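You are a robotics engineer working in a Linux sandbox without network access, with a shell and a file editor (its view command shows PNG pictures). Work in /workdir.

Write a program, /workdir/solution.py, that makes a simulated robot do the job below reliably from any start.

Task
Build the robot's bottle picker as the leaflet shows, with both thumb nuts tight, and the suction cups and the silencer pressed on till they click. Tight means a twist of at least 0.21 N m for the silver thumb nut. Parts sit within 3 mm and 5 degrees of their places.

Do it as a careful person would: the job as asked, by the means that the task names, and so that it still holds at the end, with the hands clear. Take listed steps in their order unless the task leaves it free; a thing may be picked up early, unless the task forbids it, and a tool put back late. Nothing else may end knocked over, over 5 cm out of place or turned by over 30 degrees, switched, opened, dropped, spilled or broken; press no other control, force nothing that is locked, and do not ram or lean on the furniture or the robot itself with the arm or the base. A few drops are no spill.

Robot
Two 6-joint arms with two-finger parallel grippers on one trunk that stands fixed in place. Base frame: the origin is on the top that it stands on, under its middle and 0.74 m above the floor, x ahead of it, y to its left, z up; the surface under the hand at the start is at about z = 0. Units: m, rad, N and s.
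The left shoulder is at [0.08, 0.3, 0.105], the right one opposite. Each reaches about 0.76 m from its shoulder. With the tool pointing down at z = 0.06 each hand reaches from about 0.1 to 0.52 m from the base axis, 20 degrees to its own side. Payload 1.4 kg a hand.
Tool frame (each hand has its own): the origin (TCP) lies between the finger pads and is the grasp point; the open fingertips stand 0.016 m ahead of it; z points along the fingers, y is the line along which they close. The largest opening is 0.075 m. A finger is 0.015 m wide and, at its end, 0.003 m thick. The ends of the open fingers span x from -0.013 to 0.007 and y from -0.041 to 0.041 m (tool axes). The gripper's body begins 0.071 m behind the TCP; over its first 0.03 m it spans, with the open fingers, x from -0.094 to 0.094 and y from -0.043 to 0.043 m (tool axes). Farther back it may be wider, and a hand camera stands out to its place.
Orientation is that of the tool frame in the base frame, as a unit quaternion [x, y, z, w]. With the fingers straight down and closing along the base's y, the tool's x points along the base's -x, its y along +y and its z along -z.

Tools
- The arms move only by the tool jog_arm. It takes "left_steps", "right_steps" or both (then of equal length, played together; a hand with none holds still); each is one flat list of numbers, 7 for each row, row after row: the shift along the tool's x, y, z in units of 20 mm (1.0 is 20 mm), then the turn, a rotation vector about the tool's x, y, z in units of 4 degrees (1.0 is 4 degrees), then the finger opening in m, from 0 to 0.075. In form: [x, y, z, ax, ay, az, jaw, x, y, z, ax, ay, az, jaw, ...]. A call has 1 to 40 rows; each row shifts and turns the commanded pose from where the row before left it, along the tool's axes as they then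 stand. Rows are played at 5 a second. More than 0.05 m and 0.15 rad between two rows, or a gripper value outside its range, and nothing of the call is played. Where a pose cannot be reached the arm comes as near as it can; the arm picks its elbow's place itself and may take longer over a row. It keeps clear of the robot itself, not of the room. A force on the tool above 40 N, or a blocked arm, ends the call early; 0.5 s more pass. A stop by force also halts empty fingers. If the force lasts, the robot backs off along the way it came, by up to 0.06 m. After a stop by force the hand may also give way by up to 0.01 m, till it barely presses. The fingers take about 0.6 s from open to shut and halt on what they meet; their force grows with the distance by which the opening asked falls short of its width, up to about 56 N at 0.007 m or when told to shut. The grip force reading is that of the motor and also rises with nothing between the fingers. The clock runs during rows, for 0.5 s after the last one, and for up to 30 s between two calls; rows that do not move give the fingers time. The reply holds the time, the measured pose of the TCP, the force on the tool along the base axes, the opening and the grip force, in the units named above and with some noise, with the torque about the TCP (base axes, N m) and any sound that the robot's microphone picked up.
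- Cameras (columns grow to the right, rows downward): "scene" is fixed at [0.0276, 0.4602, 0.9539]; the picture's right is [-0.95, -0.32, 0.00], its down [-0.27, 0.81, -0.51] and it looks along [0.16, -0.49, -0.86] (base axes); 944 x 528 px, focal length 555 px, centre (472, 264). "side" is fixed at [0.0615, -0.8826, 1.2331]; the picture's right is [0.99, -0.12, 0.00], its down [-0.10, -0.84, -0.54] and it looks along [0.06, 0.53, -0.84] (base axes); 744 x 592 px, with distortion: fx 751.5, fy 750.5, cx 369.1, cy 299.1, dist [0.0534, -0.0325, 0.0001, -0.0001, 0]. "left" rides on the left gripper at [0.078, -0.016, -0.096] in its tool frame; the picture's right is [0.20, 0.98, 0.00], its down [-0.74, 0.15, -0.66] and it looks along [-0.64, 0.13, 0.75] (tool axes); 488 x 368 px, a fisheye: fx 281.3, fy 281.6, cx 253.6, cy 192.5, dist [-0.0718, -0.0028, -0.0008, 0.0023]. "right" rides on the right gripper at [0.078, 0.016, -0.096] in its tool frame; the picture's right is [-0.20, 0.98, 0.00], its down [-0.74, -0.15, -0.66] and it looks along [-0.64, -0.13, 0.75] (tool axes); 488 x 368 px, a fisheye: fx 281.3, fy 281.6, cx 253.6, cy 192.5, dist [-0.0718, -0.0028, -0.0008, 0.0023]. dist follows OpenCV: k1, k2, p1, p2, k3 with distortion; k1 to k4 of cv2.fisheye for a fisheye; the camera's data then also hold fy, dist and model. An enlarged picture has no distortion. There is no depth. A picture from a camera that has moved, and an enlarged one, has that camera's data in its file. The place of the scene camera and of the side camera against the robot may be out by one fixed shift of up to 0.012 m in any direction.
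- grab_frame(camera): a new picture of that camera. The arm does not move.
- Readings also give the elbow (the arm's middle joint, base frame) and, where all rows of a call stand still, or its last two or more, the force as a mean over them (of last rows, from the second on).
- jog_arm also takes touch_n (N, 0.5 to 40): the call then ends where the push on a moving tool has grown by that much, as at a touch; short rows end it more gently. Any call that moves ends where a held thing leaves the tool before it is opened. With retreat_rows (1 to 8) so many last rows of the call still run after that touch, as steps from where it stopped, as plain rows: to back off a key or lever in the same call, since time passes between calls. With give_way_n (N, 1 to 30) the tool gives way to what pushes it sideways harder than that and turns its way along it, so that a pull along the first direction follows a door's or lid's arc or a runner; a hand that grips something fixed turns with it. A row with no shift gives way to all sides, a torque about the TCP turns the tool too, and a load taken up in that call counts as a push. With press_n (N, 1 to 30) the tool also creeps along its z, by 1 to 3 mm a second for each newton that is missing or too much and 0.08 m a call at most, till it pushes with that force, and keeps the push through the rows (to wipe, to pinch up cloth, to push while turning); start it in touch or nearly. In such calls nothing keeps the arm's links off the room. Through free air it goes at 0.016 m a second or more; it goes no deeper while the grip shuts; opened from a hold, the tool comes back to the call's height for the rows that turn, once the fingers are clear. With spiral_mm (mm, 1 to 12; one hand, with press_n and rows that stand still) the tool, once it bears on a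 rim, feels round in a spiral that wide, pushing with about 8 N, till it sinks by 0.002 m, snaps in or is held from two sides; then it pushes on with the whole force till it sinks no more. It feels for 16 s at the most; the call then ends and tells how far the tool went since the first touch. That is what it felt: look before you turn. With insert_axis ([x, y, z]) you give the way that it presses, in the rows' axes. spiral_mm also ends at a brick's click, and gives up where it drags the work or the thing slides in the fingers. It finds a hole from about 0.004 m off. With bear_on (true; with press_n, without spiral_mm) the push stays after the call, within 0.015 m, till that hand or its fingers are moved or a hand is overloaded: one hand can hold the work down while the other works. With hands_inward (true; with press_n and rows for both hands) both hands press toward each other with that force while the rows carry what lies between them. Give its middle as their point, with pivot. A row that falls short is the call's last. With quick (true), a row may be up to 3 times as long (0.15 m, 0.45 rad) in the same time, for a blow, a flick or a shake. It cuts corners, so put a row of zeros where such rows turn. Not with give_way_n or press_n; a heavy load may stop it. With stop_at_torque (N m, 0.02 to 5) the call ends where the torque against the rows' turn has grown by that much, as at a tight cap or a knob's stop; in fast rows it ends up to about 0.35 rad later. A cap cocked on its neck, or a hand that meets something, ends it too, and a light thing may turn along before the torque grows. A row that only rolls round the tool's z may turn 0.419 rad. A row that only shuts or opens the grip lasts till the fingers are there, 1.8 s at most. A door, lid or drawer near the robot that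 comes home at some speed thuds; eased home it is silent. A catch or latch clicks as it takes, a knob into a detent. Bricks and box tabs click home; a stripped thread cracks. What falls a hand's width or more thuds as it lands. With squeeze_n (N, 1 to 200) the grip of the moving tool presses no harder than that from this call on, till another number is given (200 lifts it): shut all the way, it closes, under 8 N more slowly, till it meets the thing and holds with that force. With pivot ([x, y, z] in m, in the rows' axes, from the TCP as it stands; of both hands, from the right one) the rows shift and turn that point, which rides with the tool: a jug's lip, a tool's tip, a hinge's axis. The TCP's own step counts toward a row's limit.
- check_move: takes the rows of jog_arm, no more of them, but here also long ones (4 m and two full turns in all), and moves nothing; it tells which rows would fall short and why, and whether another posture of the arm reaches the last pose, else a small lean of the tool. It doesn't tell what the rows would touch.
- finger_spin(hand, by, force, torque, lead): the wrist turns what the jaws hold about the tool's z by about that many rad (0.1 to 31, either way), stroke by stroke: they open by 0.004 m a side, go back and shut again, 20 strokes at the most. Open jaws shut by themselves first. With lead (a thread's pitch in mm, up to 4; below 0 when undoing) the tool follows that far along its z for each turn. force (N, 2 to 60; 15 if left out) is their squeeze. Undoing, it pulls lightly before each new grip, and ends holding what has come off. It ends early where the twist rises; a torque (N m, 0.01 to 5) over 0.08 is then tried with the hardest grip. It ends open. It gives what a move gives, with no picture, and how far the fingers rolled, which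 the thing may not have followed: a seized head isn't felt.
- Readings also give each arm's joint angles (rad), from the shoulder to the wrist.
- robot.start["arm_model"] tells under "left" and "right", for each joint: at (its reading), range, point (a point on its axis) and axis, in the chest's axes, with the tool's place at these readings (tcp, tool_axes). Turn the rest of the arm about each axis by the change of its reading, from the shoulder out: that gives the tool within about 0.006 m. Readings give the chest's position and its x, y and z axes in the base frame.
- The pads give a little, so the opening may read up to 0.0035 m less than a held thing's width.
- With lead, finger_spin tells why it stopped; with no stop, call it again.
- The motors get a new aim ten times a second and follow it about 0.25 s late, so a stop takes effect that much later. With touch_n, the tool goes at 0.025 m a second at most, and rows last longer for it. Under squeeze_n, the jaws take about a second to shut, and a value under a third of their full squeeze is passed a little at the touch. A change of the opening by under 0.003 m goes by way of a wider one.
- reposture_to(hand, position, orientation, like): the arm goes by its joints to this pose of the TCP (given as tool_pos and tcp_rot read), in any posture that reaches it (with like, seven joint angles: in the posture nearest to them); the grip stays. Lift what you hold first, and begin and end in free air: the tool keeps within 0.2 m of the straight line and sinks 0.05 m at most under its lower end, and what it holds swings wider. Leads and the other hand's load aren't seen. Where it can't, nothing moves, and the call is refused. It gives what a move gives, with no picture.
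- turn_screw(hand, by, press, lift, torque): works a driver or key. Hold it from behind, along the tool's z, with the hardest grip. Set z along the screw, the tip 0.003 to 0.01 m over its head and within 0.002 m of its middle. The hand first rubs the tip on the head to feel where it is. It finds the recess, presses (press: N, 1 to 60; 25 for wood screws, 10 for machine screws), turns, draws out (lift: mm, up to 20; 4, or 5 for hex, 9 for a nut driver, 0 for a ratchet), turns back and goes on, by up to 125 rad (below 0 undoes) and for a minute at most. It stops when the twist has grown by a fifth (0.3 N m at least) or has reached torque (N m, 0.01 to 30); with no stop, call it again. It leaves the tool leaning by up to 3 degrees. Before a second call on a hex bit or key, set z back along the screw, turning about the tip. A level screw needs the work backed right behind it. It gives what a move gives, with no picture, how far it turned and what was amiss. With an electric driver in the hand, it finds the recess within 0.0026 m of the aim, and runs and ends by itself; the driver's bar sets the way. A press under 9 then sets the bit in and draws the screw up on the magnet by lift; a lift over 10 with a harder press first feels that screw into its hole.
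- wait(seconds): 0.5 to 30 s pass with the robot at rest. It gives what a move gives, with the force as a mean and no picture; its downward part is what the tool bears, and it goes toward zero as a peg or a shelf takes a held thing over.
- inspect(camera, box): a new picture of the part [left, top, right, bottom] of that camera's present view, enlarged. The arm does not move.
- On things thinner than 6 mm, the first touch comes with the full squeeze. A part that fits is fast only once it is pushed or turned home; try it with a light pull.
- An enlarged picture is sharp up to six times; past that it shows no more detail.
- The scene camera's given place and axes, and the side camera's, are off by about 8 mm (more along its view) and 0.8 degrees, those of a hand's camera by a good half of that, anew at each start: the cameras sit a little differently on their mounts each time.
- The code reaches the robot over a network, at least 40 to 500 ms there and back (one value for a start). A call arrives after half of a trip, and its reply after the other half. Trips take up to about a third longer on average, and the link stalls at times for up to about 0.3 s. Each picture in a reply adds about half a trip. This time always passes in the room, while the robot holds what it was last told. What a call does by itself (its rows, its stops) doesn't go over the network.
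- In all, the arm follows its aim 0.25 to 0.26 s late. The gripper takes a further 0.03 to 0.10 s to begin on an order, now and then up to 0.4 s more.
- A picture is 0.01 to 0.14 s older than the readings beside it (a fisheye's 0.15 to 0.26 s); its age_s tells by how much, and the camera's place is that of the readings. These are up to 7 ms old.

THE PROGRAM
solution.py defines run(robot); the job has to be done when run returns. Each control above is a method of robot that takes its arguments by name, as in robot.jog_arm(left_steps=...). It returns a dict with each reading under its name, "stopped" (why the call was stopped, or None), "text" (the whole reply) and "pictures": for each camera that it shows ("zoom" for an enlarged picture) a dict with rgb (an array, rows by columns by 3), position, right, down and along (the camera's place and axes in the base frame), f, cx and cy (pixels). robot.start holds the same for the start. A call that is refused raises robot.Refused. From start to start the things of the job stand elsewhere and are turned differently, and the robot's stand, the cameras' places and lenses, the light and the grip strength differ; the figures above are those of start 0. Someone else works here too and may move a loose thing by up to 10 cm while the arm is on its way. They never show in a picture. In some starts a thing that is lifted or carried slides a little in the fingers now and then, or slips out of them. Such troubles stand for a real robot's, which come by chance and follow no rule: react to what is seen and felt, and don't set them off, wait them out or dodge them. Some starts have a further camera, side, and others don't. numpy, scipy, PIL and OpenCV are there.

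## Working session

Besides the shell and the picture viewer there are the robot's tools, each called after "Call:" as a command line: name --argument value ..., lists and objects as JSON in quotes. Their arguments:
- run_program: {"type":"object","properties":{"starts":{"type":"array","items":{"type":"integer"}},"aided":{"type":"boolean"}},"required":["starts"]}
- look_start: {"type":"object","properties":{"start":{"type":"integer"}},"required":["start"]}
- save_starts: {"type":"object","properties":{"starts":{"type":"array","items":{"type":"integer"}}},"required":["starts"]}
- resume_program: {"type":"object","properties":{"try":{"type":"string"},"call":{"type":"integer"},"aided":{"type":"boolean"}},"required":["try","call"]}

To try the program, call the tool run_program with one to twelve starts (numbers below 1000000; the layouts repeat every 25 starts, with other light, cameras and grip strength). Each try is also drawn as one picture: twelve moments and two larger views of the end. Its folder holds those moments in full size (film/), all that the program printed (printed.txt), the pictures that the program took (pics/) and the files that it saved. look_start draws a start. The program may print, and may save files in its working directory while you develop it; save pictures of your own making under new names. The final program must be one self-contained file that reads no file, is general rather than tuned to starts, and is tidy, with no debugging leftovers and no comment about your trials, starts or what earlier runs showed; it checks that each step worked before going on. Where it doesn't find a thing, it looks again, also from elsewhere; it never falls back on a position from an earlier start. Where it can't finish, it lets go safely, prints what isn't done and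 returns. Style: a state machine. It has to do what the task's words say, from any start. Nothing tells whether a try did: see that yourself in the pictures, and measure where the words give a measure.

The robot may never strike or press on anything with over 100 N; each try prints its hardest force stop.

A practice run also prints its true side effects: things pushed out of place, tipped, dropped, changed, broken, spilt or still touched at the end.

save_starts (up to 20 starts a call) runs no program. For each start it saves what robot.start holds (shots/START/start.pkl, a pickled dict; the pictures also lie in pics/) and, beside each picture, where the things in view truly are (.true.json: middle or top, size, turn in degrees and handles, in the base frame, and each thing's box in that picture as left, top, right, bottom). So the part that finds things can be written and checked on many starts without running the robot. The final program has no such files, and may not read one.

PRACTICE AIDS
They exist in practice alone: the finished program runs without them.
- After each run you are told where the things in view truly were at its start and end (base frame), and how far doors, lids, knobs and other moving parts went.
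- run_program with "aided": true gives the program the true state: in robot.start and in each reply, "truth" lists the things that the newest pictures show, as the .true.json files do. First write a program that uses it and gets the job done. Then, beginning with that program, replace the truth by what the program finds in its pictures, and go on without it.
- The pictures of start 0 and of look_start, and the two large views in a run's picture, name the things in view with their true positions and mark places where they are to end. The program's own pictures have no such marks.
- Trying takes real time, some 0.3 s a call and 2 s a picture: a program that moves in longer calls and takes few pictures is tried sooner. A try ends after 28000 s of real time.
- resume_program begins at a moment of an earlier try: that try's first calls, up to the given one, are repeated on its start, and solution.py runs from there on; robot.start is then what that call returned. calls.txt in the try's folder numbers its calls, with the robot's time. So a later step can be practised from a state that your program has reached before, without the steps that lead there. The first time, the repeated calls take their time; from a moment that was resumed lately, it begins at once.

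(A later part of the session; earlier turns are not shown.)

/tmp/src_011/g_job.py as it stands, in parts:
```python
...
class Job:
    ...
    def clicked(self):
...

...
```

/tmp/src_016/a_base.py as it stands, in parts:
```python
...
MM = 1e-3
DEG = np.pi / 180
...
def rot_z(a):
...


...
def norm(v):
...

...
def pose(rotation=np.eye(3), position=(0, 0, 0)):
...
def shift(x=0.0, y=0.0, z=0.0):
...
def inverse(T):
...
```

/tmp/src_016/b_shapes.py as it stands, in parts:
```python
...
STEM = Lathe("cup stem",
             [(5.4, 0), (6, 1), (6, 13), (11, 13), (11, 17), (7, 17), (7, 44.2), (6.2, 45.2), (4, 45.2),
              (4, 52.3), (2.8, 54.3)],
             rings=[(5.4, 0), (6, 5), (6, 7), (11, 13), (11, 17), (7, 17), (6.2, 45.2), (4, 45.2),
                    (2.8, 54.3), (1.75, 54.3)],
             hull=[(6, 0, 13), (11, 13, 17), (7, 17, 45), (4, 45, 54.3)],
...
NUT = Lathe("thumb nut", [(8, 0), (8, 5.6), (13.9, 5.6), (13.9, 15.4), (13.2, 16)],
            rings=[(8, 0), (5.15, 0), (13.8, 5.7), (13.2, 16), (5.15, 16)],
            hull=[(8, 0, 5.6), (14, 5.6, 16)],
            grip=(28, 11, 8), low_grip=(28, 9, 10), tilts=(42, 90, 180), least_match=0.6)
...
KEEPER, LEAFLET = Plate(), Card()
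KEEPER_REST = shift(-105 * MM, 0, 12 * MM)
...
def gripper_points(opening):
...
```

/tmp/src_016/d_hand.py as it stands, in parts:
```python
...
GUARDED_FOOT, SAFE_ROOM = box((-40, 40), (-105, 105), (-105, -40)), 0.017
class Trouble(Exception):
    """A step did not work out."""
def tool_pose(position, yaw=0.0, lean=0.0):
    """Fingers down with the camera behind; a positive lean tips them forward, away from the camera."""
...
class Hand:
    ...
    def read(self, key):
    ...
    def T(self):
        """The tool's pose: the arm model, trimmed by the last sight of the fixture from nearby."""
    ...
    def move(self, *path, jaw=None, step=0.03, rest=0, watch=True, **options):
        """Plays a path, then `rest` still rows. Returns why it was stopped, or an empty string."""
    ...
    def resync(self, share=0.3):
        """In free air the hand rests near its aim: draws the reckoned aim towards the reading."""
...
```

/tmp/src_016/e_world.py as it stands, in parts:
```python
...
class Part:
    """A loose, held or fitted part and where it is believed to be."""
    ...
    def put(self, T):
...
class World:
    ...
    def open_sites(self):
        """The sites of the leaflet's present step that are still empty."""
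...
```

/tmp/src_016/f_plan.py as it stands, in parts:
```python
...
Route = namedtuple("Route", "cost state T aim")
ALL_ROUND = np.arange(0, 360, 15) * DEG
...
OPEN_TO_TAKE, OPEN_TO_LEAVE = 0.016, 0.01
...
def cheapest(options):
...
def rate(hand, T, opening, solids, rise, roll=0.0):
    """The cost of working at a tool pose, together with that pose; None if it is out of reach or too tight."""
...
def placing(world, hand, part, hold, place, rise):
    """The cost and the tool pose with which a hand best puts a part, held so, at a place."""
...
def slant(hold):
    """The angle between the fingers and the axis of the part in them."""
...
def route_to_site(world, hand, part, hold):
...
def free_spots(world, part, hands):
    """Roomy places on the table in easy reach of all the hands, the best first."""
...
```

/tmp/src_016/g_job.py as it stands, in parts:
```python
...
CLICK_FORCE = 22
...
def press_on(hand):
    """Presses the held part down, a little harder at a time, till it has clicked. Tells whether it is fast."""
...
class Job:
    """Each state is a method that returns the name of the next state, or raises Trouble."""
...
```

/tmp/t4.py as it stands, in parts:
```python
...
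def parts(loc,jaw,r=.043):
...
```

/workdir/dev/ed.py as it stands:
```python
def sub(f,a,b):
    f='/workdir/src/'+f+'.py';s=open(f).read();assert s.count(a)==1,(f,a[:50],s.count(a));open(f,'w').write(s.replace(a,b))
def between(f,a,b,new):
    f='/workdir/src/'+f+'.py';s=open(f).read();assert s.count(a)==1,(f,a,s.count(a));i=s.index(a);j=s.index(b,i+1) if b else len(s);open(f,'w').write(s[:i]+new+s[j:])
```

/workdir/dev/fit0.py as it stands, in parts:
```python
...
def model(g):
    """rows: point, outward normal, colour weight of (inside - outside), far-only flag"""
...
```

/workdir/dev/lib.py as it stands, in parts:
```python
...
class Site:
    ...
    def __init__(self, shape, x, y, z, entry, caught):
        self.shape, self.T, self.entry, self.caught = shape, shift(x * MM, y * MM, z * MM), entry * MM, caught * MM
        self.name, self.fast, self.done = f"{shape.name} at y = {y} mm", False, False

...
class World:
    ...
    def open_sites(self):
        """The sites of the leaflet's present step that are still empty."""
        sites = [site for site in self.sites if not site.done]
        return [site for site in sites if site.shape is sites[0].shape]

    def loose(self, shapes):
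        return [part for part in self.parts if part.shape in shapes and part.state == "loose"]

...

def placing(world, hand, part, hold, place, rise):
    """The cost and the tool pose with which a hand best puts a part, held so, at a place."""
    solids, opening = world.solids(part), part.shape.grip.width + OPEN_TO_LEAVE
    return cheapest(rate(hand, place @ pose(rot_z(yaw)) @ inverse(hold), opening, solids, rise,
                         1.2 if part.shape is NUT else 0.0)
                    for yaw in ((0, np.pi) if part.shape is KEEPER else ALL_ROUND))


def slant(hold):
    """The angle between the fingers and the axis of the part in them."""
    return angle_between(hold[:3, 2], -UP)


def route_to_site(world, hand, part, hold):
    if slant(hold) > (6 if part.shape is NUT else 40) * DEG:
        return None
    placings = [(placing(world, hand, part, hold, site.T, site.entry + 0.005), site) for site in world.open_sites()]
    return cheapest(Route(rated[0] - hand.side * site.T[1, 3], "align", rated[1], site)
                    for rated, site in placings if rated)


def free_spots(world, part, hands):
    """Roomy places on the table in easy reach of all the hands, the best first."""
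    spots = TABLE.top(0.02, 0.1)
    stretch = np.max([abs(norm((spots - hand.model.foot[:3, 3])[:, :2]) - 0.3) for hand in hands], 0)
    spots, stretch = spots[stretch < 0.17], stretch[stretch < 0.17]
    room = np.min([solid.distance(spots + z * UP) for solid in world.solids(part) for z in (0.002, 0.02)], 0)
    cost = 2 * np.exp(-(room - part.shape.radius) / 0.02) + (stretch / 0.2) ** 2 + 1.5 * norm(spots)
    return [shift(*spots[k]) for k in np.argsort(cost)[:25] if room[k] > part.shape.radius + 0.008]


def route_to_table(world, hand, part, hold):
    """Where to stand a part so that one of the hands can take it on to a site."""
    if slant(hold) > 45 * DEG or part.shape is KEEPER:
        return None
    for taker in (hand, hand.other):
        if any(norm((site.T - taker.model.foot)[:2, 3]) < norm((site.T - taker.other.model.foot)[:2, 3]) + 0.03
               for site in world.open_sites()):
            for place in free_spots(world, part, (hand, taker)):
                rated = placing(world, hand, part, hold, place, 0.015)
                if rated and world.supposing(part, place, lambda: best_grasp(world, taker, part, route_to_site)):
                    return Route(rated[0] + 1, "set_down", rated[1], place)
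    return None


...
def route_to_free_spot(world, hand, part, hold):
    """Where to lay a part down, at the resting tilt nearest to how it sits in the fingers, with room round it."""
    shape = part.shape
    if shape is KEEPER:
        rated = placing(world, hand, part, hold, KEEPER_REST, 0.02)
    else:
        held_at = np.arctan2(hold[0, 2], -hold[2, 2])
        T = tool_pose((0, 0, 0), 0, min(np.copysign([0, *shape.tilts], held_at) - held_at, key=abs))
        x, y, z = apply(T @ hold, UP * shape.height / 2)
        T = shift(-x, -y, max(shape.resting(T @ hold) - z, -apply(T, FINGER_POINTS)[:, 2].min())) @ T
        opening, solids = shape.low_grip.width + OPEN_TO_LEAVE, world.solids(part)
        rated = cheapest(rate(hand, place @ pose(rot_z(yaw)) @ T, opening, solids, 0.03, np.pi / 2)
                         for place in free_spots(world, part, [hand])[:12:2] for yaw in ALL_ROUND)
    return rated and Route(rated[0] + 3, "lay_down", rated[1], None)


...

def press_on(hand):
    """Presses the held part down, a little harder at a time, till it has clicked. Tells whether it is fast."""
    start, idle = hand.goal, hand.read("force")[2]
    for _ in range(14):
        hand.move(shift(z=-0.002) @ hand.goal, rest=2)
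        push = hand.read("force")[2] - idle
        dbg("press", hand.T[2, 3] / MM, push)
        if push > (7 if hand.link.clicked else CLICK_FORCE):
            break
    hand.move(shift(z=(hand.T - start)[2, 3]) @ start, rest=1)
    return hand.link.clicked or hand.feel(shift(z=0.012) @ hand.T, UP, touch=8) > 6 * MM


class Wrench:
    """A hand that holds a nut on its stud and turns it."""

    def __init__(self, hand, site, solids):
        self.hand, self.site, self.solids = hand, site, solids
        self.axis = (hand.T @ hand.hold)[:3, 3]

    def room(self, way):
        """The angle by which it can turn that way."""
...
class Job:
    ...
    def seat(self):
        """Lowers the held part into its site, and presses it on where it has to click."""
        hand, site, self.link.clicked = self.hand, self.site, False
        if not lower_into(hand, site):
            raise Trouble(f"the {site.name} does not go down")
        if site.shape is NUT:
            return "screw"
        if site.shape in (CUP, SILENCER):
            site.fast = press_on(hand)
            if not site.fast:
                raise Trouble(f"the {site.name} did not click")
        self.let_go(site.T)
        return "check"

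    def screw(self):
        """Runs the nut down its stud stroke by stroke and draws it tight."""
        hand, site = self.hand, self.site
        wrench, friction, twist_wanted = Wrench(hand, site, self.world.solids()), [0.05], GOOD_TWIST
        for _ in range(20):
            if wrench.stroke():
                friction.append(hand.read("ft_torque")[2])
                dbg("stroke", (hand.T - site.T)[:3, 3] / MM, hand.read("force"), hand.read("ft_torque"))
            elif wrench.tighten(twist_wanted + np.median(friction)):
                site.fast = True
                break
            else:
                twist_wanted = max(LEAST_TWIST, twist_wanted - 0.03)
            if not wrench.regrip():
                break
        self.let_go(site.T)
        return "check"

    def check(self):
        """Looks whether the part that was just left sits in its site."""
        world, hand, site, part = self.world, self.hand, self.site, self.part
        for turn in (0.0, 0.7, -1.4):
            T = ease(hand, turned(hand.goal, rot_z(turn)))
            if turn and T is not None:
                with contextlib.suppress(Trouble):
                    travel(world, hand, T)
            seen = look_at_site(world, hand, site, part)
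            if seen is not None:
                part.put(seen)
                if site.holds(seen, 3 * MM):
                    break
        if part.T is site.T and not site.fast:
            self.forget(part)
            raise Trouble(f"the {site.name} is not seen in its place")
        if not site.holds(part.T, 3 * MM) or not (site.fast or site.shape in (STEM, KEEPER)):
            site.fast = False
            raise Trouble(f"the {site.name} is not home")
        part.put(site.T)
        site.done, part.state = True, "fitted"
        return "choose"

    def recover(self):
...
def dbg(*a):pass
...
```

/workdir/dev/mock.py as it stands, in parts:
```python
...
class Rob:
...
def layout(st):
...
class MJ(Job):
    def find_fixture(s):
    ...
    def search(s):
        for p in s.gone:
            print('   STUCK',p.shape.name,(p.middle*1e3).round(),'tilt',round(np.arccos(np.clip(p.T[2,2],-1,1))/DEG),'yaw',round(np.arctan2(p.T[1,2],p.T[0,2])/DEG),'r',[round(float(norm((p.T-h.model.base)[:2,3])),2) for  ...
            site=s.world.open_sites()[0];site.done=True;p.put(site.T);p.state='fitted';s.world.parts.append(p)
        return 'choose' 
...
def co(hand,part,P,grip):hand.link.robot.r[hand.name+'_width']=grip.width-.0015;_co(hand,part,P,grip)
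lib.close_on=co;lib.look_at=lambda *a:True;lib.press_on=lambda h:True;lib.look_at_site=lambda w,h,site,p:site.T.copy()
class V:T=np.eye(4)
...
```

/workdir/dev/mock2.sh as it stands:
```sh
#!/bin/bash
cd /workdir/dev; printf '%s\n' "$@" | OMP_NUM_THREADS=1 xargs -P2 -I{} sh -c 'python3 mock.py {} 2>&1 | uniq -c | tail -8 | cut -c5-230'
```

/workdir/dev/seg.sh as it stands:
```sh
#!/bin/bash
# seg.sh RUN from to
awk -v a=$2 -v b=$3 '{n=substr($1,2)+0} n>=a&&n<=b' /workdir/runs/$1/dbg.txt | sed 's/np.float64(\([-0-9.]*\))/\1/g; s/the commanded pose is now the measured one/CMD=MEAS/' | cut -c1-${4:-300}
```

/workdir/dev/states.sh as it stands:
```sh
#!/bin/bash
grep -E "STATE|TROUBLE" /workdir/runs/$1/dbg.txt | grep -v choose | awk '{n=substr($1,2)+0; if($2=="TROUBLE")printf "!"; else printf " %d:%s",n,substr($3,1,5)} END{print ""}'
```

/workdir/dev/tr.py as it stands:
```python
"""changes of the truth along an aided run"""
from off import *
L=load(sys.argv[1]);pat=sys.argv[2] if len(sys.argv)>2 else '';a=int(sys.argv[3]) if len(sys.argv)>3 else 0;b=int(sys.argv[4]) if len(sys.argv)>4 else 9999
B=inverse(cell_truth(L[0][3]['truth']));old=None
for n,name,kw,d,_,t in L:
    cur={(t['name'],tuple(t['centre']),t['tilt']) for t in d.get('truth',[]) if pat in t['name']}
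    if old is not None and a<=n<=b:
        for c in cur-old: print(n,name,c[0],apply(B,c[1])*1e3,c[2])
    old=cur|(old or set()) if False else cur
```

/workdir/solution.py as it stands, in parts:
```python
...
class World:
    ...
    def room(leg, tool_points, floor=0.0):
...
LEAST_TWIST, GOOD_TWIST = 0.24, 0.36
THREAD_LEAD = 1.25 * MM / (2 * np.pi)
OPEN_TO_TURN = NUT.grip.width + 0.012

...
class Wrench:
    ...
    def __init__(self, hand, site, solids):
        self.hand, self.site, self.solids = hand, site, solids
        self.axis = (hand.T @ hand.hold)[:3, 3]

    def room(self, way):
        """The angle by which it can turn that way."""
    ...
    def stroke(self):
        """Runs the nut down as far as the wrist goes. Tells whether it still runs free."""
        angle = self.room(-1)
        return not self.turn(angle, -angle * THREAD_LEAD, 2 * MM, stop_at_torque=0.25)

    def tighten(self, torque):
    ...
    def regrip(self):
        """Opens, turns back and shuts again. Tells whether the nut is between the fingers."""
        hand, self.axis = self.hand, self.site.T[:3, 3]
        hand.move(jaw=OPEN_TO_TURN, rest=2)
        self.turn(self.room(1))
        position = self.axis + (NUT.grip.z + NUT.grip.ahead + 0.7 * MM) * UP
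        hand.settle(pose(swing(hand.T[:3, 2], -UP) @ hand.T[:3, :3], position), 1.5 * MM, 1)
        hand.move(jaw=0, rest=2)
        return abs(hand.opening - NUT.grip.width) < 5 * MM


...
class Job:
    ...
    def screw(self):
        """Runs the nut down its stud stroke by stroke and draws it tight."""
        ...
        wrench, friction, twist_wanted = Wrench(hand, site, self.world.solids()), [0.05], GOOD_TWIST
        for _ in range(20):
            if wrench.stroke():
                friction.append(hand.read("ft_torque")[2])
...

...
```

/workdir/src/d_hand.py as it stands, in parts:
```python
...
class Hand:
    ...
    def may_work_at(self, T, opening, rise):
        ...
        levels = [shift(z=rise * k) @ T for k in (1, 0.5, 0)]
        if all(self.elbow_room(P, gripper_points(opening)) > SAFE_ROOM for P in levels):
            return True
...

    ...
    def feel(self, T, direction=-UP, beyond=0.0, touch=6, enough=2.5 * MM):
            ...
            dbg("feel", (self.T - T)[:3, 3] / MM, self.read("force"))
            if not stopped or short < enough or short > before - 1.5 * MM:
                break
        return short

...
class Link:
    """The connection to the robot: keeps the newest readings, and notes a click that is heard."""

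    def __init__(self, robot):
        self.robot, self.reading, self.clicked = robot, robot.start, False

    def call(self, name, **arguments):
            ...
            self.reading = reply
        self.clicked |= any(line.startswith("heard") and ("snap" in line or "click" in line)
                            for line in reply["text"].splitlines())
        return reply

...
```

```bash
cd /workdir && python3 - <<'E'
exec(open('/workdir/dev/ed.py').read())
# sounds
sub('d_hand','''    """The connection to the robot: keeps the newest readings, and notes a click that is heard."""

    def __init__(self, robot):
        self.robot, self.reading, self.clicked = robot, robot.start, False
''','''    """The connection to the robot. Keeps the newest readings, and notes when a part clicks on or pops off."""

    def __init__(self, robot):
        self.robot, self.reading = robot, robot.start
        self.clicked = self.popped = False
''')
sub('d_hand','''        self.clicked |= any(line.startswith("heard") and ("snap" in line or "click" in line)
                            for line in reply["text"].splitlines())
''','''        heard = " ".join(line for line in reply["text"].splitlines() if line.startswith("heard"))
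        for sound in re.findall("snap|click|pop", heard):
            self.clicked, self.popped = sound != "pop", sound == "pop"
''')
between('g_job','def press_on(hand):','class Wrench','''def press_on(hand):
    """Presses the held part down, a little harder at a time, till it has clicked.

    Half of the push is kept, so that the arm does not spring back and draw the part off again.
    """
    idle = hand.read("force")[2]
    for _ in range(14):
        hand.move(shift(z=-0.002) @ hand.goal, rest=2)
        push = hand.read("force")[2] - idle
        dbg("press", hand.T[2, 3] / MM, push)
        if push > (7 if hand.link.clicked else CLICK_FORCE):
            break
    lag = (hand.T - hand.goal)[2, 3]
    hand.move(shift(z=max(lag / 2, lag - 0.004)) @ hand.goal, step=0.001)


''')
sub('g_job','''        hand, site, self.link.clicked = self.hand, self.site, False
''','''        hand, site = self.hand, self.site
        self.link.clicked = self.link.popped = False
''')
sub('g_job','''            site.fast = press_on(hand)
''','''            press_on(hand)
            site.fast = self.link.clicked or site.fast and not self.link.popped
''')
sub('g_job','''        site.done, part.state = True, "fitted"
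        return "choose"
''','''        site.part, part.state = part, "fitted"
        if self.link.popped:
            world.reopen(site)
            raise Trouble(f"the {site.name} or its neighbour was heard to come loose")
        return "choose"
''')
sub('g_job','if not site.done]','if not site.part]')
sub('e_world','''self.name, self.fast, self.done = f"{shape.name} at y = {y} mm", False, False''','''self.name, self.fast, self.part = f"{shape.name} at y = {y} mm", False, None''')
sub('e_world','if not site.done]','if not site.part]')
sub('e_world','''    def loose(self, shapes):''','''    def reopen(self, site):
        """Has the parts in a site and in its neighbours of the same kind seated once more."""
        for other in self.sites:
            if other.part and other.shape is site.shape and norm((other.T - site.T)[:3, 3]) < 0.06:
                other.part.state, other.part = "loose", None

    def loose(self, shapes):''')
# feel
sub('d_hand','''            if not stopped or short < enough or short > before - 1.5 * MM:
                break
''','''            if short < enough or short > before - 1.5 * MM:
                break
            if not stopped:
                self.resync(1)
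''')
# guard
sub('d_hand','''gripper_points(opening)) > SAFE_ROOM for P in levels)''','''gripper_points(opening)) > SAFE_ROOM + 0.012 for P in levels)''')
# nut range
between('f_plan','def placing(','def slant(','''def placings(world, hand, part, hold, place, rise):
    """The costs and the tool poses with which a hand can put a part, held so, at a place."""
    solids, opening = world.solids(part), part.shape.grip.width + OPEN_TO_LEAVE
    yaws, roll = (0, np.pi) if part.shape is KEEPER else ALL_ROUND, 1.2 if part.shape is NUT else 0.0
    poses = [place @ pose(rot_z(yaw)) @ inverse(hold) for yaw in yaws]
    return [rated for T in poses if (rated := rate(hand, T, opening, solids, rise, roll))]


def at_hand(hand, site):
    """Whether a site is about as near to this arm as to the other, or nearer."""
    own, other = (norm((site.T - arm.model.foot)[:2, 3]) for arm in (hand, hand.other))
    return own < other + 0.03


''')
between('f_plan','def route_to_site(','def free_spots(','''def route_to_site(world, hand, part, hold):
    """Which site to take a part to. For a nut, the wrist needs room to turn there."""
    if slant(hold) > (6 if part.shape is NUT else 40) * DEG:
        return None
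    routes = []
    for site in world.open_sites():
        options = placings(world, hand, part, hold, site.T, site.entry + 0.005)
        if part.shape is not NUT or at_hand(hand, site) or len(options) > len(ALL_ROUND) / 2:
            routes += [Route(cost - hand.side * site.T[1, 3], "align", T, site) for cost, T in options]
    return cheapest(routes)


''')
sub('f_plan','''        if any(norm((site.T - taker.model.foot)[:2, 3]) < norm((site.T - taker.other.model.foot)[:2, 3]) + 0.03
               for site in world.open_sites()):''','''        if any(at_hand(taker, site) for site in world.open_sites()):''')
sub('f_plan','rated = placing(world, hand, part, hold, place, 0.015)','rated = cheapest(placings(world, hand, part, hold, place, 0.015))')
sub('f_plan','rated = placing(world, hand, part, hold, KEEPER_REST, 0.02)','rated = cheapest(placings(world, hand, part, hold, KEEPER_REST, 0.02))')
s=open('dev/mock.py').read()
s=s.replace("site.done=True","site.part=p").replace("lib.press_on=lambda h:True","lib.press_on=lambda h:setattr(h.link,'clicked',True)")
open('dev/mock.py','w').write(s)
E
grep -n "\.done\|placing(" src/*.py; python3 dev/build.py dev && dev/mock2.sh $(seq 0 11) $(seq 100 119)
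```

```text
  1 0 calls 154 t 416 cpu 23 {} ['tem15', 'cer15']
  1 1 calls 152 t 419 cpu 23 {} ['tem15']
  1 2 calls 168 t 454 cpu 26 {'hand_over': 1, 'set_down': 1} ['cup15']
  1 3 calls 161 t 428 cpu 28 {'hand_over': 1} ['tem39', 'cer35', 'cup15', 'cup15']
  1 4 calls 148 t 385 cpu 21 {} ['tem15', 'cer15']
  1 5 calls 160 t 432 cpu 24 {'set_down': 1} ['tem15', 'tem35', 'cup15', 'cup15', 'cup15']
  1 6 calls 162 t 435 cpu 24 {'set_down': 1} ['tem15', 'cup15']
  1 7 calls 151 t 391 cpu 20 {} ['tem25', 'cup15', 'cup25']
  1 8 calls 148 t 378 cpu 22 {} ['tem25', 'cup25', 'cup35']
  1 9 calls 180 t 463 cpu 29 {'lay_down': 1, 'hand_over': 1, 'set_down': 1} ['cer15', 'cup15', 'cup15']
  1 10 calls 162 t 440 cpu 22 {'hand_over': 1} ['tem15', 'cer35', 'cup35']
  1 11 calls 151 t 407 cpu 20 {} ['tem15', 'cer15', 'cup15']
  1 100 calls 161 t 433 cpu 22 {'hand_over': 1} ['cup15', 'cup25', 'cup15', 'cup15', 'cup15']
  1 101 calls 157 t 410 cpu 18 {'set_down': 1} ['tem25', 'cup15', 'cup35']
  1 102 calls 149 t 401 cpu 21 {} ['tem15', 'tem25']
  1 103 calls 169 t 442 cpu 27 {'hand_over': 1, 'set_down': 1} ['cer15', 'cup15']
  1 104 calls 151 t 398 cpu 23 {} ['cup15', 'cup25', 'cup35']
  1 105 calls 154 t 415 cpu 25 {} ['cup25', 'cup15']
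  1 106 calls 168 t 444 cpu 27 {'set_down': 2} ['cer25', 'cup15', 'cup35', 'cup15']
  1 107 calls 181 t 492 cpu 36 {'hand_over': 3} ['cup15']
  1 108 calls 171 t 456 cpu 36 {'hand_over': 1, 'set_down': 1} ['cup15', 'cup25']
  1 109 calls 153 t 423 cpu 24 {} ['tem25']
  1 110 calls 158 t 404 cpu 23 {'set_down': 1} ['tem25', 'cup25', 'cup35', 'cup15']
  1 111 calls 168 t 436 cpu 30 {'hand_over': 2} ['cup25']
  1 112 calls 170 t 459 cpu 28 {'hand_over': 1, 'set_down': 1} ['tem15', 'cup15']
  1 113 calls 148 t 385 cpu 22 {} ['tem15', 'tem35']
  1 114 calls 169 t 459 cpu 30 {'hand_over': 1, 'set_down': 1} ['cup15']
  1 115 calls 170 t 456 cpu 25 {'hand_over': 2} ['cup15', 'cup35']
  1 116 calls 151 t 427 cpu 20 {} ['tem15', 'tem15', 'tem35', 'cup15', 'cup25']
  1 117 calls 163 t 435 cpu 27 {'hand_over': 1} ['tem15', 'cup15', 'cup35']
  1 118 calls 166 t 432 cpu 25 {'lay_down': 1, 'set_down': 1} ['tem15', 'tem33', 'cup25', 'cup35']
  1 119 calls 168 t 441 cpu 25 {'hand_over': 1, 'set_down': 1} ['tem15', 'tem15', 'cup25', 'cup35', 'cup15', 'cup35']
```

```bash
cd /workdir/dev && python3 - <<'E'
from mock import *
s,B,L,P=layout(0)
for cy in (-.1,-.15,-.175,-.2,-.21,-.225,-.25):
    B=inverse(shift(.335,cy,0));r=Rob(s);j=MJ(r);j.B,j.L,j.P=B,L,[];j.find_fixture();w=j.world
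    for site in w.sites[:7]:
        p=Part(site.shape,site.T) if site.shape is STEM else w.keeper;p.put(site.T);p.state='fitted';site.part=p
        if p not in w.parts:w.parts.append(p)
    nut=Part(NUT,shift(0,.5,0));hold=inverse(tool_pose((0,0,.019)))
    print(cy,[(h.name,round(float(norm((site.T-h.model.foot)[:2,3])),3),len(placings(w,h,nut,hold,site.T,.0135))) for h in j.hands for site in w.open_sites()])
E
cd ..; dev/states.sh 016_start27; grep -E "grasp|stroke" runs/016_start27/dbg.txt | sed -n 8,32p | cut -c1-100
```

```text
-0.1 [('left', 0.637, 0), ('left', 0.355, 16), ('right', 0.276, 16), ('right', 0.465, 2)]
-0.15 [('left', 0.683, 0), ('left', 0.389, 17), ('right', 0.276, 16), ('right', 0.426, 10)]
-0.175 [('left', 0.706, 0), ('left', 0.407, 16), ('right', 0.28, 16), ('right', 0.407, 16)]
-0.2 [('left', 0.729, 0), ('left', 0.426, 10), ('right', 0.285, 17), ('right', 0.389, 17)]
-0.21 [('left', 0.738, 0), ('left', 0.433, 8), ('right', 0.288, 17), ('right', 0.382, 17)]
-0.225 [('left', 0.752, 0), ('left', 0.445, 6), ('right', 0.293, 16), ('right', 0.372, 16)]
-0.25 [('left', 0.775, 0), ('left', 0.465, 2), ('right', 0.302, 16), ('right', 0.355, 16)]
 0:find_ 0:calib 34:searc 104:fetch 110:align 116:seat 119:check 122:fetch 127:align 132:seat 135:check 142:fetch 149:align 155:seat 158:check 161:fetch 167:align 171:seat 174:check 175:fetch 180:align 184:seat 187:check 188:fetch 194:hand_ 209:align 212:seat 215:check 216:fetch 222:align 228:seat 231:check 233:fetch 238:align 244:seat 245:screw 305:check 307:fetch 312:align 315:seat 316:screw 381:check 382:fetch 387:align 391:seat 396:check 397:fetch 402:align 405:seat 410:check 411:fetch 416:align 421:seat 427:check 428:fetch 433:align 436:seat 442:check 443:fetch 449:align 454:seat 460:check 461:fetch 467:align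 473:seat 479:check 480:fetch 485:align 488:seat 493:check 494:finis
[233] grasp right 1.3 [-159.69   51.4     8.93] [ 1.17  0.06  0.6  -0.72  0.01  0.42]
[246] stroke [ 0.27  1.09 24.85] [-0.8  0.7  1. ] [-0.19 -0.32  0.04]
[251] stroke [ 1.18  1.74 19.65] [0.1 2.8 0.9] [-0.16 -0.22  0.  ]
[255] stroke [ 1.01  1.86 19.17] [0.9 0.  0.7] [-0.07  0.02  0.05]
[259] stroke [ 1.    1.73 18.01] [1.2 0.6 0.6] [-0.13 -0.26  0.03]
[264] stroke [ 0.92  1.38 18.92] [ 2.7  0.4 -0.3] [0.04 0.16 0.06]
[268] stroke [ 1.34  1.8  19.03] [0.5 1.8 0.1] [-0.24 -0.08  0.04]
[272] stroke [ 1.23  1.96 18.45] [1.4 1.4 0.3] [0.04 0.05 0.03]
[276] stroke [ 1.54  1.93 16.78] [1.7 0.9 0. ] [-0.05 -0.25  0.02]
[281] stroke [ 0.49  0.65 18.59] [ 4.1 -0.6 -0.3] [0.15 0.57 0.05]
[307] grasp right 3.23 [-156.94 -144.09    8.21] [-0.25 -0.51  1.04 -0.58  0.   -0.79]
[317] stroke [ 1.12 -0.22 25.57] [1.2 3.7 3. ] [-0.13  0.05  0.03]
[322] stroke [ 0.82  0.36 18.9 ] [4.3 3.4 2.4] [-0.27  0.25  0.03]
[326] stroke [ 1.89 -0.62 17.92] [2.4 2.6 1.6] [-0.14 -0.05  0.04]
[330] stroke [ 1.42 -0.35 16.52] [2.7 1.8 0. ] [0.02 0.1  0.06]
[335] stroke [ 1.2  -0.12 19.41] [0.8 1.4 2.4] [-0.3   0.22 -0.03]
[339] stroke [ 1.3  -0.05 18.37] [3.6 2.1 1.3] [-0.36  0.27  0.  ]
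[343] stroke [ 1.4  -0.11 18.8 ] [1.4 1.5 2.9] [-0.02 -0.04  0.04]
[347] stroke [ 1.02 -0.04 17.04] [2.  0.9 0.6] [ 0.11 -0.08  0.07]
[352] stroke [ 1.21  0.08 19.64] [1.1 0.3 1.2] [ 0.18 -0.23  0.  ]
[356] stroke [ 1.01  0.05 18.97] [4.  3.  4.7] [-0.41  0.34  0.06]
[382] grasp right 0.74 [-154.69  129.34   28.27] [ 1.11  0.28  0.26 -0.59  0.01 -0.58]
[397] grasp right 0.19 [-207.23 -430.34   14.87] [-1.37  0.28  0.32 -0.65 -0.01  0.07]
[411] grasp right 0.25 [  -3.62 -411.67   13.74] [-0.79  0.59 -0.12 -0.52 -0.    0.02]
[428] grasp right 0.31 [  78.76 -256.95   12.79] [-0.27  0.54 -0.05 -0.55  0.    0.29]
```

```bash
cd /workdir && python3 - <<'E'
exec(open('/workdir/dev/ed.py').read())
sub('f_plan','len(options) > len(ALL_ROUND) / 2','len(options) > len(ALL_ROUND) / 3')
sub('g_job','''        self.axis = (hand.T @ hand.hold)[:3, 3]
''','''        self.axis, self.run_down = (hand.T @ hand.hold)[:3, 3], 0.0
''')
sub('g_job','''        angle = self.room(-1)
''','''        angle = self.room(-1)
        self.run_down -= angle
''')
sub('g_job','''Tells whether the nut is between the fingers."""''','''Tells whether it has the nut, with room for a stroke."""''')
sub('g_job','''        return abs(hand.opening - NUT.grip.width) < 5 * MM
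''','''        return abs(hand.opening - NUT.grip.width) < 5 * MM and self.room(-1) < -0.6
''')
sub('g_job','''        for _ in range(20):
            if wrench.stroke():''','''        while wrench.run_down < 2 * NUT_TRAVEL / THREAD_LEAD:
            if wrench.stroke():''')
sub('g_job','''THREAD_LEAD = 1.25 * MM / (2 * np.pi)
''','''THREAD_LEAD, NUT_TRAVEL = 1.25 * MM / (2 * np.pi), 7 * MM
''')
E
python3 dev/build.py dev resume=016_start36:421:seat && tail -5 solution.py && sed -n 420,424p runs/016_start36/calls.txt
```

```text
_run=run
def run(robot): _run(Logged(robot))
def _run(robot):
    job=Job(robot);n,state=restore(job,'016_start36',421,'seat');job.run(state)
420 914.6 s jog_arm
421 915.9 s jog_arm
422 917.9 s jog_arm
423 919.1 s jog_arm
424 920.4 s jog_arm
```

```bash
cd /workdir && cat > exp/pop.py <<'E'
_restore=restore
def restore(job,*a):
    r=_restore(job,*a)
    for s in job.world.sites:
        if hasattr(s,'done'): s.part=next((p for p in job.world.parts if s.done and p.state=='fitted' and p.shape is s.shape and norm((p.T-s.T)[:3,3])<.002),None)
    return r
_po=press_on;_cnt=[0]
def press_on(hand):
    _po(hand);_cnt[0]+=1;dbg('kept',hand.read('force'))
    if _cnt[0]==2:
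        for k in range(14):
            hand.move(shift(z=0.001)@hand.goal,rest=2);dbg('pull',hand.T[2,3]/MM,hand.read('force'))
            if hand.link.popped:break
E
python3 dev/build.py dev exp/pop.py resume=016_start36:421:seat
```

```text
(no output)
```

Call:
resume_program --try "016_start36" --call 421 --aided true

```text
start 36: the program ran to its end; ended at 1078 s after 92 calls; force stops 0; side effects: none; picture: runs/017_start36/film.png
truly, at the start (base frame, m): cup stem middle [0.489, 0.387, 0.027], turned 129.0 degrees; cup stem middle [0.315, 0.357, 0.03], turned -131.0 degrees; cup stem middle [0.236, 0.198, 0.027], turned 138.0 degrees; cup stem middle [0.397, 0.092, 0.027], turned 15.0 degrees; cup stem middle [0.187, 0.204, 0.027], turned 173.0 degrees; cup stem middle [0.428, -0.096, 0.027], turned -24.0 degrees; keeper plate middle [0.23, -0.05, 0.016], turned -90.0 degrees; suction cup middle [0.275, -0.443, 0.014], turned 12.0 degrees; suction cup middle [0.466, -0.277, 0.014], turned -20.0 degrees; suction cup middle [0.367, -0.272, 0.014], turned -38.0 degrees; suction cup middle [0.415, -0.349, 0.014], turned 97.0 degrees; suction cup middle [0.129, -0.397, 0.014], turned 132.0 degrees; suction cup middle [0.29, -0.514, 0.014], turned 5.0 degrees; silver thumb nut middle [0.414, 0.249, 0.008], turned 114.0 degrees; silver thumb nut middle [0.278, -0.381, 0.008], turned 174.0 degrees; exhaust silencer middle [0.414, 0.401, 0.026], turned 57.0 degrees
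truly, at the end (base frame, m): cup stem middle [0.335, 0.076, 0.059], turned 172.0 degrees; cup stem middle [0.335, -0.125, 0.059], turned 139.0 degrees; cup stem middle [0.335, 0.026, 0.059], turned 93.0 degrees; cup stem middle [0.335, -0.075, 0.059], turned -150.0 degrees; cup stem middle [0.335, -0.025, 0.059], turned 114.0 degrees; cup stem middle [0.335, -0.175, 0.059], turned 65.0 degrees; keeper plate middle [0.335, -0.051, 0.053], turned -90.0 degrees; suction cup middle [0.335, -0.125, 0.091], turned 116.0 degrees; suction cup middle [0.335, -0.025, 0.091], turned 161.0 degrees; suction cup middle [0.335, 0.026, 0.091], turned -67.0 degrees; suction cup middle [0.335, -0.075, 0.091], turned -128.0 degrees; suction cup middle [0.335, 0.076, 0.091], turned -20.0 degrees; suction cup middle [0.335, -0.175, 0.091], turned 124.0 degrees; silver thumb nut middle [0.335, 0.125, 0.065], turned -40.0 degrees; silver thumb nut middle [0.335, -0.225, 0.065], turned -59.0 degrees; exhaust silencer middle [0.395, -0.05, 0.06], turned -123.0 degrees
seat: the suction cup at y = 75 mm did not click
seat: the suction cup at y = 75 mm did not click
seat: the suction cup at y = 75 mm did not click
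The bottle picker is built.
```

```bash
cd /workdir && dev/seg.sh 017_start36 0 62 110 | grep -v "sight\|hold\|choose"; cd dev; python3 zlog.py 017_start36 right 0 7;  python3 tr.py 017_start36 'cup' 0 14 | cut -c1-220
```

```text
[0] STATE seat right 915.9
[1]    >> jog_arm {'touch_n': 6} ["stopped in row 6 (right hand): the force on the tool changed by as much as 
[1] feel [ 0.17 -0.67 -0.1 ] [ 0.4 -0.4  1.8]
[2]    >> jog_arm {} ['heard: snap']
[2] press 97.9 2.8
[3] press 97.59 5.3
[4] press 97.27 9.2
[5]    >> jog_arm {} ['heard: pop']
[5] kept [ 0.3 -0.1  5. ]
[5] TROUBLE the suction cup at y = 75 mm did not click
[5] STATE recover right 922.9
[6]    >> reposture_to {'hand': 'left', 'position': [0.0835, 0.5573, 0.1501], 'orientation': [-0.654, 0.756, 0
[8] STATE align right 925.9
[9]    >> jog_arm {} ['heard: pop']
[11] settle [-1.46 -0.65 -1.59] 2.02
[12] settle [-0.83  0.93 -0.21] 1.32
[13] settle [ 0.96 -0.26  0.98] 1.2
[14] settle [-0.73 -0.16 -0.6 ] 0.83
[14] STATE seat right 939.8
[15]    >> jog_arm {'touch_n': 6} ['heard: snap', "stopped in row 6 (right hand): the force on the tool change
[15] feel [-0.44  0.78 -0.41] [-0.5 -0.2 -1.6]
[16] press 98.14 3.6
[17] press 97.74 6.4
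[18] press 97.24 10.9
[19] kept [-0.8 -0.6  4.1]
[20] pull 97.64 [-0.7 -1.   2.4]
[21] pull 98.04 [-1.3 -0.3  1.6]
[22] pull 98.24 [ 0.1  0.5 -0.2]
[23] pull 98.45 [-1.1 -1.9 -3.3]
[24] pull 98.54 [1.3 0.9 0.1]
[25] pull 98.54 [-0.1 -1.7 -5.1]
[26] pull 98.85 [-0.4 -0.6 -4.8]
[27]    >> jog_arm {} ['heard: pop']
[27] pull 101.23 [-0.2  0.9 -0.5]
[27] TROUBLE the suction cup at y = 75 mm did not click
[27] STATE recover right 956.9
[30] STATE align right 959.9
[33] settle [-0.85 -1.56 -2.36] 2.28
[34] settle [0.53 0.92 0.39] 1.11
[35] settle [ 0.14  0.23 -0.48] 0.43
[35] STATE seat right 972.1
[36]    >> jog_arm {'touch_n': 6} ["stopped in row 5 (right hand): the force on the tool changed by as much as
[36] feel [ 0.01 -0.41  4.54] [-1.  -1.3 -0.7]
[37] press 102.44 7.2
[38] press 102.13 6.3
[39] press 101.6 10.8
[40] press 101.1 11.2
[41] press 100.79 16.0
[42] press 100.07 18.3
[43] press 99.65 21.9
[44] press 99.35 23.6
[45] kept [ 0.1 -2.   7.6]
[45] TROUBLE the suction cup at y = 75 mm did not click
[45] STATE recover right 986.4
[48] STATE align right 989.4
[51] settle [ 0.97 -0.11 -0.12] 1.04
[52] settle [ 0.18  0.39 -0.32] 0.48
[52] STATE seat right 995.7
[53]    >> jog_arm {'touch_n': 6} ['heard: snap', "stopped in row 6 (right hand): the force on the tool change
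[53] feel [-0.79  0.15 -0.71] [-2.  -1.  -1.9]
[54] press 97.47 4.1
[55] press 97.04 8.3
[56] kept [-0.4 -0.6  0.5]
[58] STATE check right 1004.5
[59] check suction cup at y = 75 mm 0.89 [-8.46 -3.67  0.    0.14 -0.86 -2.35]
[60]    >> check_move {} ["right hand would fall short: row 5, 6, 7, 8, 9, 10, 11, 12, 13, 14, 15, 16, 17 (row
[61]    >> check_move {} ['every row is in reach']
[61] grasp right 1.79 [-207.81 -347.43   12.76] [-0.71 -0.48  1.02 -0.56  0.01  0.9 ]
[61] STATE fetch right 1004.5
1 rows 6 cmd [ -0.2  -0.1 -16. ] roll 0.00 jaw 0 moved [ -1.1   0.6 -12.4] w 39.1 F [ 0.4 -0.4  1.8] M [ 0.01 -0.04  0.03] STOP 
2 rows 3 cmd [-0.1 -0.  -2. ] roll 0.00 jaw 0 moved [ 0.2 -0.2 -0.5] w 39.1 F [1.2 2.  4.6] M [-0.41  0.07 -0.01]  ['heard: snap']
3 rows 3 cmd [-0.1 -0.  -2. ] roll 0.00 jaw 0 moved [-0.5  0.4 -0.3] w 39.1 F [1.6 2.5 7.1] M [-0.53  0.15  0.03]  
4 rows 3 cmd [-0. -0. -2.] roll 0.00 jaw 0 moved [-0.5  0.1 -0.3] w 39.1 F [ 2.4  2.1 11. ] M [-0.73  0.24  0.06]  
5 rows 3 cmd [-0.  -0.1  2.4] roll 0.00 jaw 0 moved [ 0.5 -0.2  0.4] w 39.1 F [ 0.3 -0.1  5. ] M [-0.08  0.   -0.01]  ['heard: pop']
1 jog_arm suction cup [-105.   76.   91.] 1
3 jog_arm suction cup [-105.   76.   91.] 0
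9 jog_arm suction cup [-104.   77.  114.] 1
11 jog_arm suction cup [-106.   74.  102.] 0
12 jog_arm suction cup [-105.   76.  103.] 0
13 jog_arm suction cup [-105.   76.  105.] 1
14 jog_arm suction cup [-106.   75.  103.] 0
```

```bash
cd /workdir && grep "^\[6\]" runs/017_start36/dbg.txt | grep -o "heard.*" ; python3 - <<'E'
exec(open('/workdir/dev/ed.py').read())
between('g_job','def press_on(hand):','class Wrench','''def press_on(hand):
    """Presses the held part down, a little harder at a time, till it clicks.

    A light push is kept till the fingers open, so that the arm does not prise the part off again.
    """
    idle = hand.read("force")[2]
    for _ in range(14):
        if hand.link.clicked or hand.read("force")[2] - idle > CLICK_FORCE:
            break
        hand.move(shift(z=-0.002) @ hand.goal, rest=3)
        dbg("press", hand.T[2, 3] / MM, hand.read("force")[2] - idle)
    excess = (hand.T - hand.goal)[2, 3] - 0.004
    if excess > 0.001:
        hand.move(shift(z=excess) @ hand.goal, step=0.001, rest=5)


''')
E
cat > exp/pop.py <<'E'
_restore=restore
def restore(job,*a):
    r=_restore(job,*a)
    for s in job.world.sites:
        if hasattr(s,'done'): s.part=next((p for p in job.world.parts if s.done and p.state=='fitted' and p.shape is s.shape and norm((p.T-s.T)[:3,3])<.002),None)
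    return r
_lg=Job.let_go;_cnt=[0]
def _let_go(self,P):
    hand=self.hand;_cnt[0]+=1;dbg('kept',hand.read('force'))
    if _cnt[0]==2:
        for k in range(14):
            hand.move(shift(z=0.001)@hand.goal,rest=2)
            if hand.link.popped:break
    _lg(self,P)
Job.let_go=_let_go
E
python3 dev/build.py dev exp/pop.py resume=016_start36:421:seat
```

```text
heard: snap']
```

Call:
resume_program --try "016_start36" --call 421 --aided true

```text
start 36: the program ran to its end; ended at 1012 s after 51 calls; force stops 0; side effects: none; picture: runs/018_start36/film.png
truly, at the start (base frame, m): cup stem middle [0.489, 0.387, 0.027], turned 129.0 degrees; cup stem middle [0.315, 0.357, 0.03], turned -131.0 degrees; cup stem middle [0.236, 0.198, 0.027], turned 138.0 degrees; cup stem middle [0.397, 0.092, 0.027], turned 15.0 degrees; cup stem middle [0.187, 0.204, 0.027], turned 173.0 degrees; cup stem middle [0.428, -0.096, 0.027], turned -24.0 degrees; keeper plate middle [0.23, -0.05, 0.016], turned -90.0 degrees; suction cup middle [0.275, -0.443, 0.014], turned 12.0 degrees; suction cup middle [0.466, -0.277, 0.014], turned -20.0 degrees; suction cup middle [0.367, -0.272, 0.014], turned -38.0 degrees; suction cup middle [0.415, -0.349, 0.014], turned 97.0 degrees; suction cup middle [0.129, -0.397, 0.014], turned 132.0 degrees; suction cup middle [0.29, -0.514, 0.014], turned 5.0 degrees; silver thumb nut middle [0.414, 0.249, 0.008], turned 114.0 degrees; silver thumb nut middle [0.278, -0.381, 0.008], turned 174.0 degrees; exhaust silencer middle [0.414, 0.401, 0.026], turned 57.0 degrees
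truly, at the end (base frame, m): cup stem middle [0.335, 0.076, 0.059], turned 172.0 degrees; cup stem middle [0.335, -0.125, 0.059], turned 139.0 degrees; cup stem middle [0.335, 0.025, 0.059], turned 93.0 degrees; cup stem middle [0.335, -0.075, 0.059], turned -150.0 degrees; cup stem middle [0.335, -0.025, 0.059], turned 113.0 degrees; cup stem middle [0.335, -0.175, 0.059], turned 65.0 degrees; keeper plate middle [0.335, -0.051, 0.053], turned -90.0 degrees; suction cup middle [0.335, -0.125, 0.091], turned 116.0 degrees; suction cup middle [0.335, -0.025, 0.091], turned 160.0 degrees; suction cup middle [0.335, 0.025, 0.091], turned -67.0 degrees; suction cup middle [0.335, -0.075, 0.091], turned -128.0 degrees; suction cup middle [0.335, 0.076, 0.091], turned 10.0 degrees; suction cup middle [0.335, -0.175, 0.091], turned 124.0 degrees; silver thumb nut middle [0.335, 0.125, 0.065], turned -40.0 degrees; silver thumb nut middle [0.335, -0.225, 0.065], turned -59.0 degrees; exhaust silencer middle [0.395, -0.05, 0.06], turned -123.0 degrees
The bottle picker is built.
```

```bash
cd /workdir && dev/seg.sh 018_start36 0 62 110 | grep -v "sight\|hold\|choose\|settle\|check_move\|track\|identify"; cd dev; python3 zlog.py 018_start36 right 0 42 | cut -c1-150 | tail -24
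```

```text
[0] STATE seat right 915.9
[1]    >> jog_arm {'touch_n': 6} ["stopped in row 6 (right hand): the force on the tool changed by as much as 
[1] feel [ 0.17 -0.67 -0.1 ] [ 0.4 -0.4  1.8]
[2]    >> jog_arm {} ['heard: snap']
[2] press 97.9 2.7
[2] kept [1.2 1.9 4.5]
[4] STATE check right 922.7
[5] check suction cup at y = 75 mm 0.89 [-6.25 -2.37  0.    0.22 -1.01 -2.  ]
[9] grasp right 2.17 [-207.81 -347.43   12.76] [-0.5  -0.24  0.96 -0.54 -0.17  0.67]
[9] STATE fetch right 922.7
[13] feel [ 1.08 -0.14  0.97] [-0.1 -0.3 -0.2]
[14] shut 39.3 [ 0.4 -0.5  2.1]
[14] STATE set_down right 937.5
[17]    >> jog_arm {'touch_n': 4} ["stopped in row 7 (right hand): the force on the tool changed by as much as
[17] feel [ 2.25 -0.39  0.69] [ 0.4 -1.6 -0.5]
[17] kept [ 0.4 -1.6 -0.5]
[33] grasp left 0.31 [-157.31   39.59   13.35] [-1.24  0.45  0.09 -0.57  0.02 -0.08]
[33] STATE fetch right 968.4
[38] feel [-0.82 -1.34  0.71] [0.4 1.3 0.5]
[40] shut 39.6 [ 0.1 -0.4  0.8]
[40] STATE align left 989.1
[46] STATE seat left 1001.5
[47]    >> jog_arm {'touch_n': 6} ['heard: snap', "stopped in row 6 (left hand): the force on the tool changed
[47] feel [-0.55 -0.16  0.07] [-1.9  0.2 -0.9]
[47] kept [-1.9  0.2 -0.9]
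[49] STATE check left 1006.7
[50] check suction cup at y = 125 mm 0.89 [ 1.45 -1.07  0.    0.51  0.81 -0.38]
[50] STATE finish left 1006.7
4 rows 6 cmd [ 0.1 -0.5 35.6] roll 0.00 jaw 51 moved [-1.1 -1.3 35.4] w 51.3 F [-1.1 -0.8 -1.3] M [ 0.03 -0.01 -0.01]  
10 rows 30 cmd [-205.3 -434.8  -85.6] roll -1.33 jaw 56 moved [-206.3 -436.7  -83.9] w 56.1 F [-1.  -0.6 -0.1] M [0.02 0.   0.01]  
12 rows 3 cmd [-4.1 10.5 -5.9] roll 0.00 jaw 56 moved [-3.8 10.7 -5.5] w 56.1 F [ 2.  -0.9  0.4] M [-0.02 -0.01  0.02]  
13 rows 8 cmd [  1.    0.3 -25.1] roll -0.00 jaw 56 moved [  2.1   0.1 -24.1] w 56.1 F [-0.1 -0.3 -0.2] M [0.   0.04 0.03]  
14 rows 3 cmd [0. 0. 0.] roll 0.00 jaw 0 moved [-0.4  0.1 -0.2] w 39.3 F [ 0.4 -0.5  2.1] M [ 0.04 -0.02 -0.01]  
15 rows 31 cmd [ 37.7 388.1  20.7] roll -1.79 jaw 0 moved [ 41.2 387.2  23.3] w 39.3 F [-0.2 -0.1  0.1] M [ 0.    0.03 -0.03]  
17 rows 8 cmd [ -1.2   0.5 -27.4] roll 0.00 jaw 0 moved [ -1.4   0.7 -21.4] w 39.3 F [ 0.4 -1.6 -0.5] M [ 0.04 -0.04 -0.02] STOP 
18 rows 3 cmd [-0. -0.  1.] roll -0.00 jaw 0 moved [-0.4  1.4  1. ] w 39.3 F [-0.3 -1.3  0.1] M [-0.01  0.01  0.02]  
19 rows 3 cmd [-0. -0.  1.] roll -0.00 jaw 0 moved [0.3 0.  0.3] w 39.3 F [-0.3 -1.4 -0.8] M [0.   0.01 0.04]  
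20 rows 3 cmd [-0. -0.  1.] roll -0.00 jaw 0 moved [ 0.  -0.1  1.5] w 39.3 F [-1.1 -0.8 -0.2] M [-0.02 -0.01 -0.02]  
21 rows 3 cmd [-0. -0.  1.] roll -0.00 jaw 0 moved [ 0.1 -0.2  0.4] w 39.3 F [-0.2 -0.2 -1.3] M [ 0.04 -0.01 -0.01]  
22 rows 3 cmd [-0. -0.  1.] roll -0.00 jaw 0 moved [ 0.3 -0.4  0.7] w 39.3 F [ 1.2 -0.2 -0.3] M [ 0.04 -0.02  0.  ]  
23 rows 3 cmd [-0. -0.  1.] roll -0.00 jaw 0 moved [0. 0. 0.] w 39.3 F [ 0.1  0.5 -0.5] M [0.02 0.   0.02]  
24 rows 3 cmd [-0. -0.  1.] roll -0.00 jaw 0 moved [-0.3 -0.3  1.1] w 39.3 F [-0.3  0.7 -0.6] M [ 0.06 -0.01  0.  ]  
25 rows 3 cmd [-0. -0.  1.] roll -0.00 jaw 0 moved [0.2 0.3 1.5] w 39.3 F [ 0.5  0.6 -0.9] M [ 0.02  0.01 -0.02]  
26 rows 3 cmd [-0. -0.  1.] roll -0.00 jaw 0 moved [-0.2 -0.5  0.9] w 39.3 F [ 0.6 -0.3 -0.7] M [0.01 0.   0.02]  
27 rows 3 cmd [-0. -0.  1.] roll -0.00 jaw 0 moved [ 0.  -0.4  1.4] w 39.3 F [-0.1  0.5 -1.4] M [ 0.   -0.03  0.04]  
28 rows 3 cmd [-0. -0.  1.] roll -0.00 jaw 0 moved [-0.3  0.7  0.7] w 39.3 F [-0.7 -0.3 -0.5] M [ 0.    0.   -0.01]  
29 rows 3 cmd [-0. -0.  1.] roll -0.00 jaw 0 moved [ 0.  -0.5  0.7] w 39.3 F [ 0.5  0.1 -0.9] M [ 0.02 -0.03 -0.02]  
30 rows 3 cmd [-0. -0.  1.] roll -0.00 jaw 0 moved [-0.2  0.1  1.5] w 39.3 F [ 0.8 -0.6 -0.4] M [0. 0. 0.]  
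31 rows 3 cmd [-0. -0.  1.] roll -0.00 jaw 0 moved [ 0.4 -0.3  0.6] w 39.3 F [-0.5  0.7 -0.7] M [ 0.02 -0.04  0.01]  
32 rows 3 cmd [0. 0. 0.] roll 0.00 jaw 51 moved [-0.6  0.9  1.1] w 51.2 F [-1.  -0.6  0.3] M [ 0.02 -0.01 -0.02]  
33 rows 6 cmd [-0.1  0.1 15.6] roll -0.00 jaw 51 moved [ 1.  -0.2 14.8] w 51.2 F [-0.3  1.  -0.8] M [-0.03 -0.04  0.  ]  
34 rows 32 cmd [ -77.1 -557.7   98.3] roll 3.54 jaw 51 moved [ -78.9 -560.1   96.4] w 51.2 F [-0.1 -1.3  0.4] M [-0.02  0.02 -0.01]  
```

```bash
cd /workdir && sed -i 's/_cnt\[0\]==2/_cnt[0]==1/' exp/pop.py && python3 dev/build.py dev exp/pop.py resume=016_start36:421:seat
```

```text
(no output)
```

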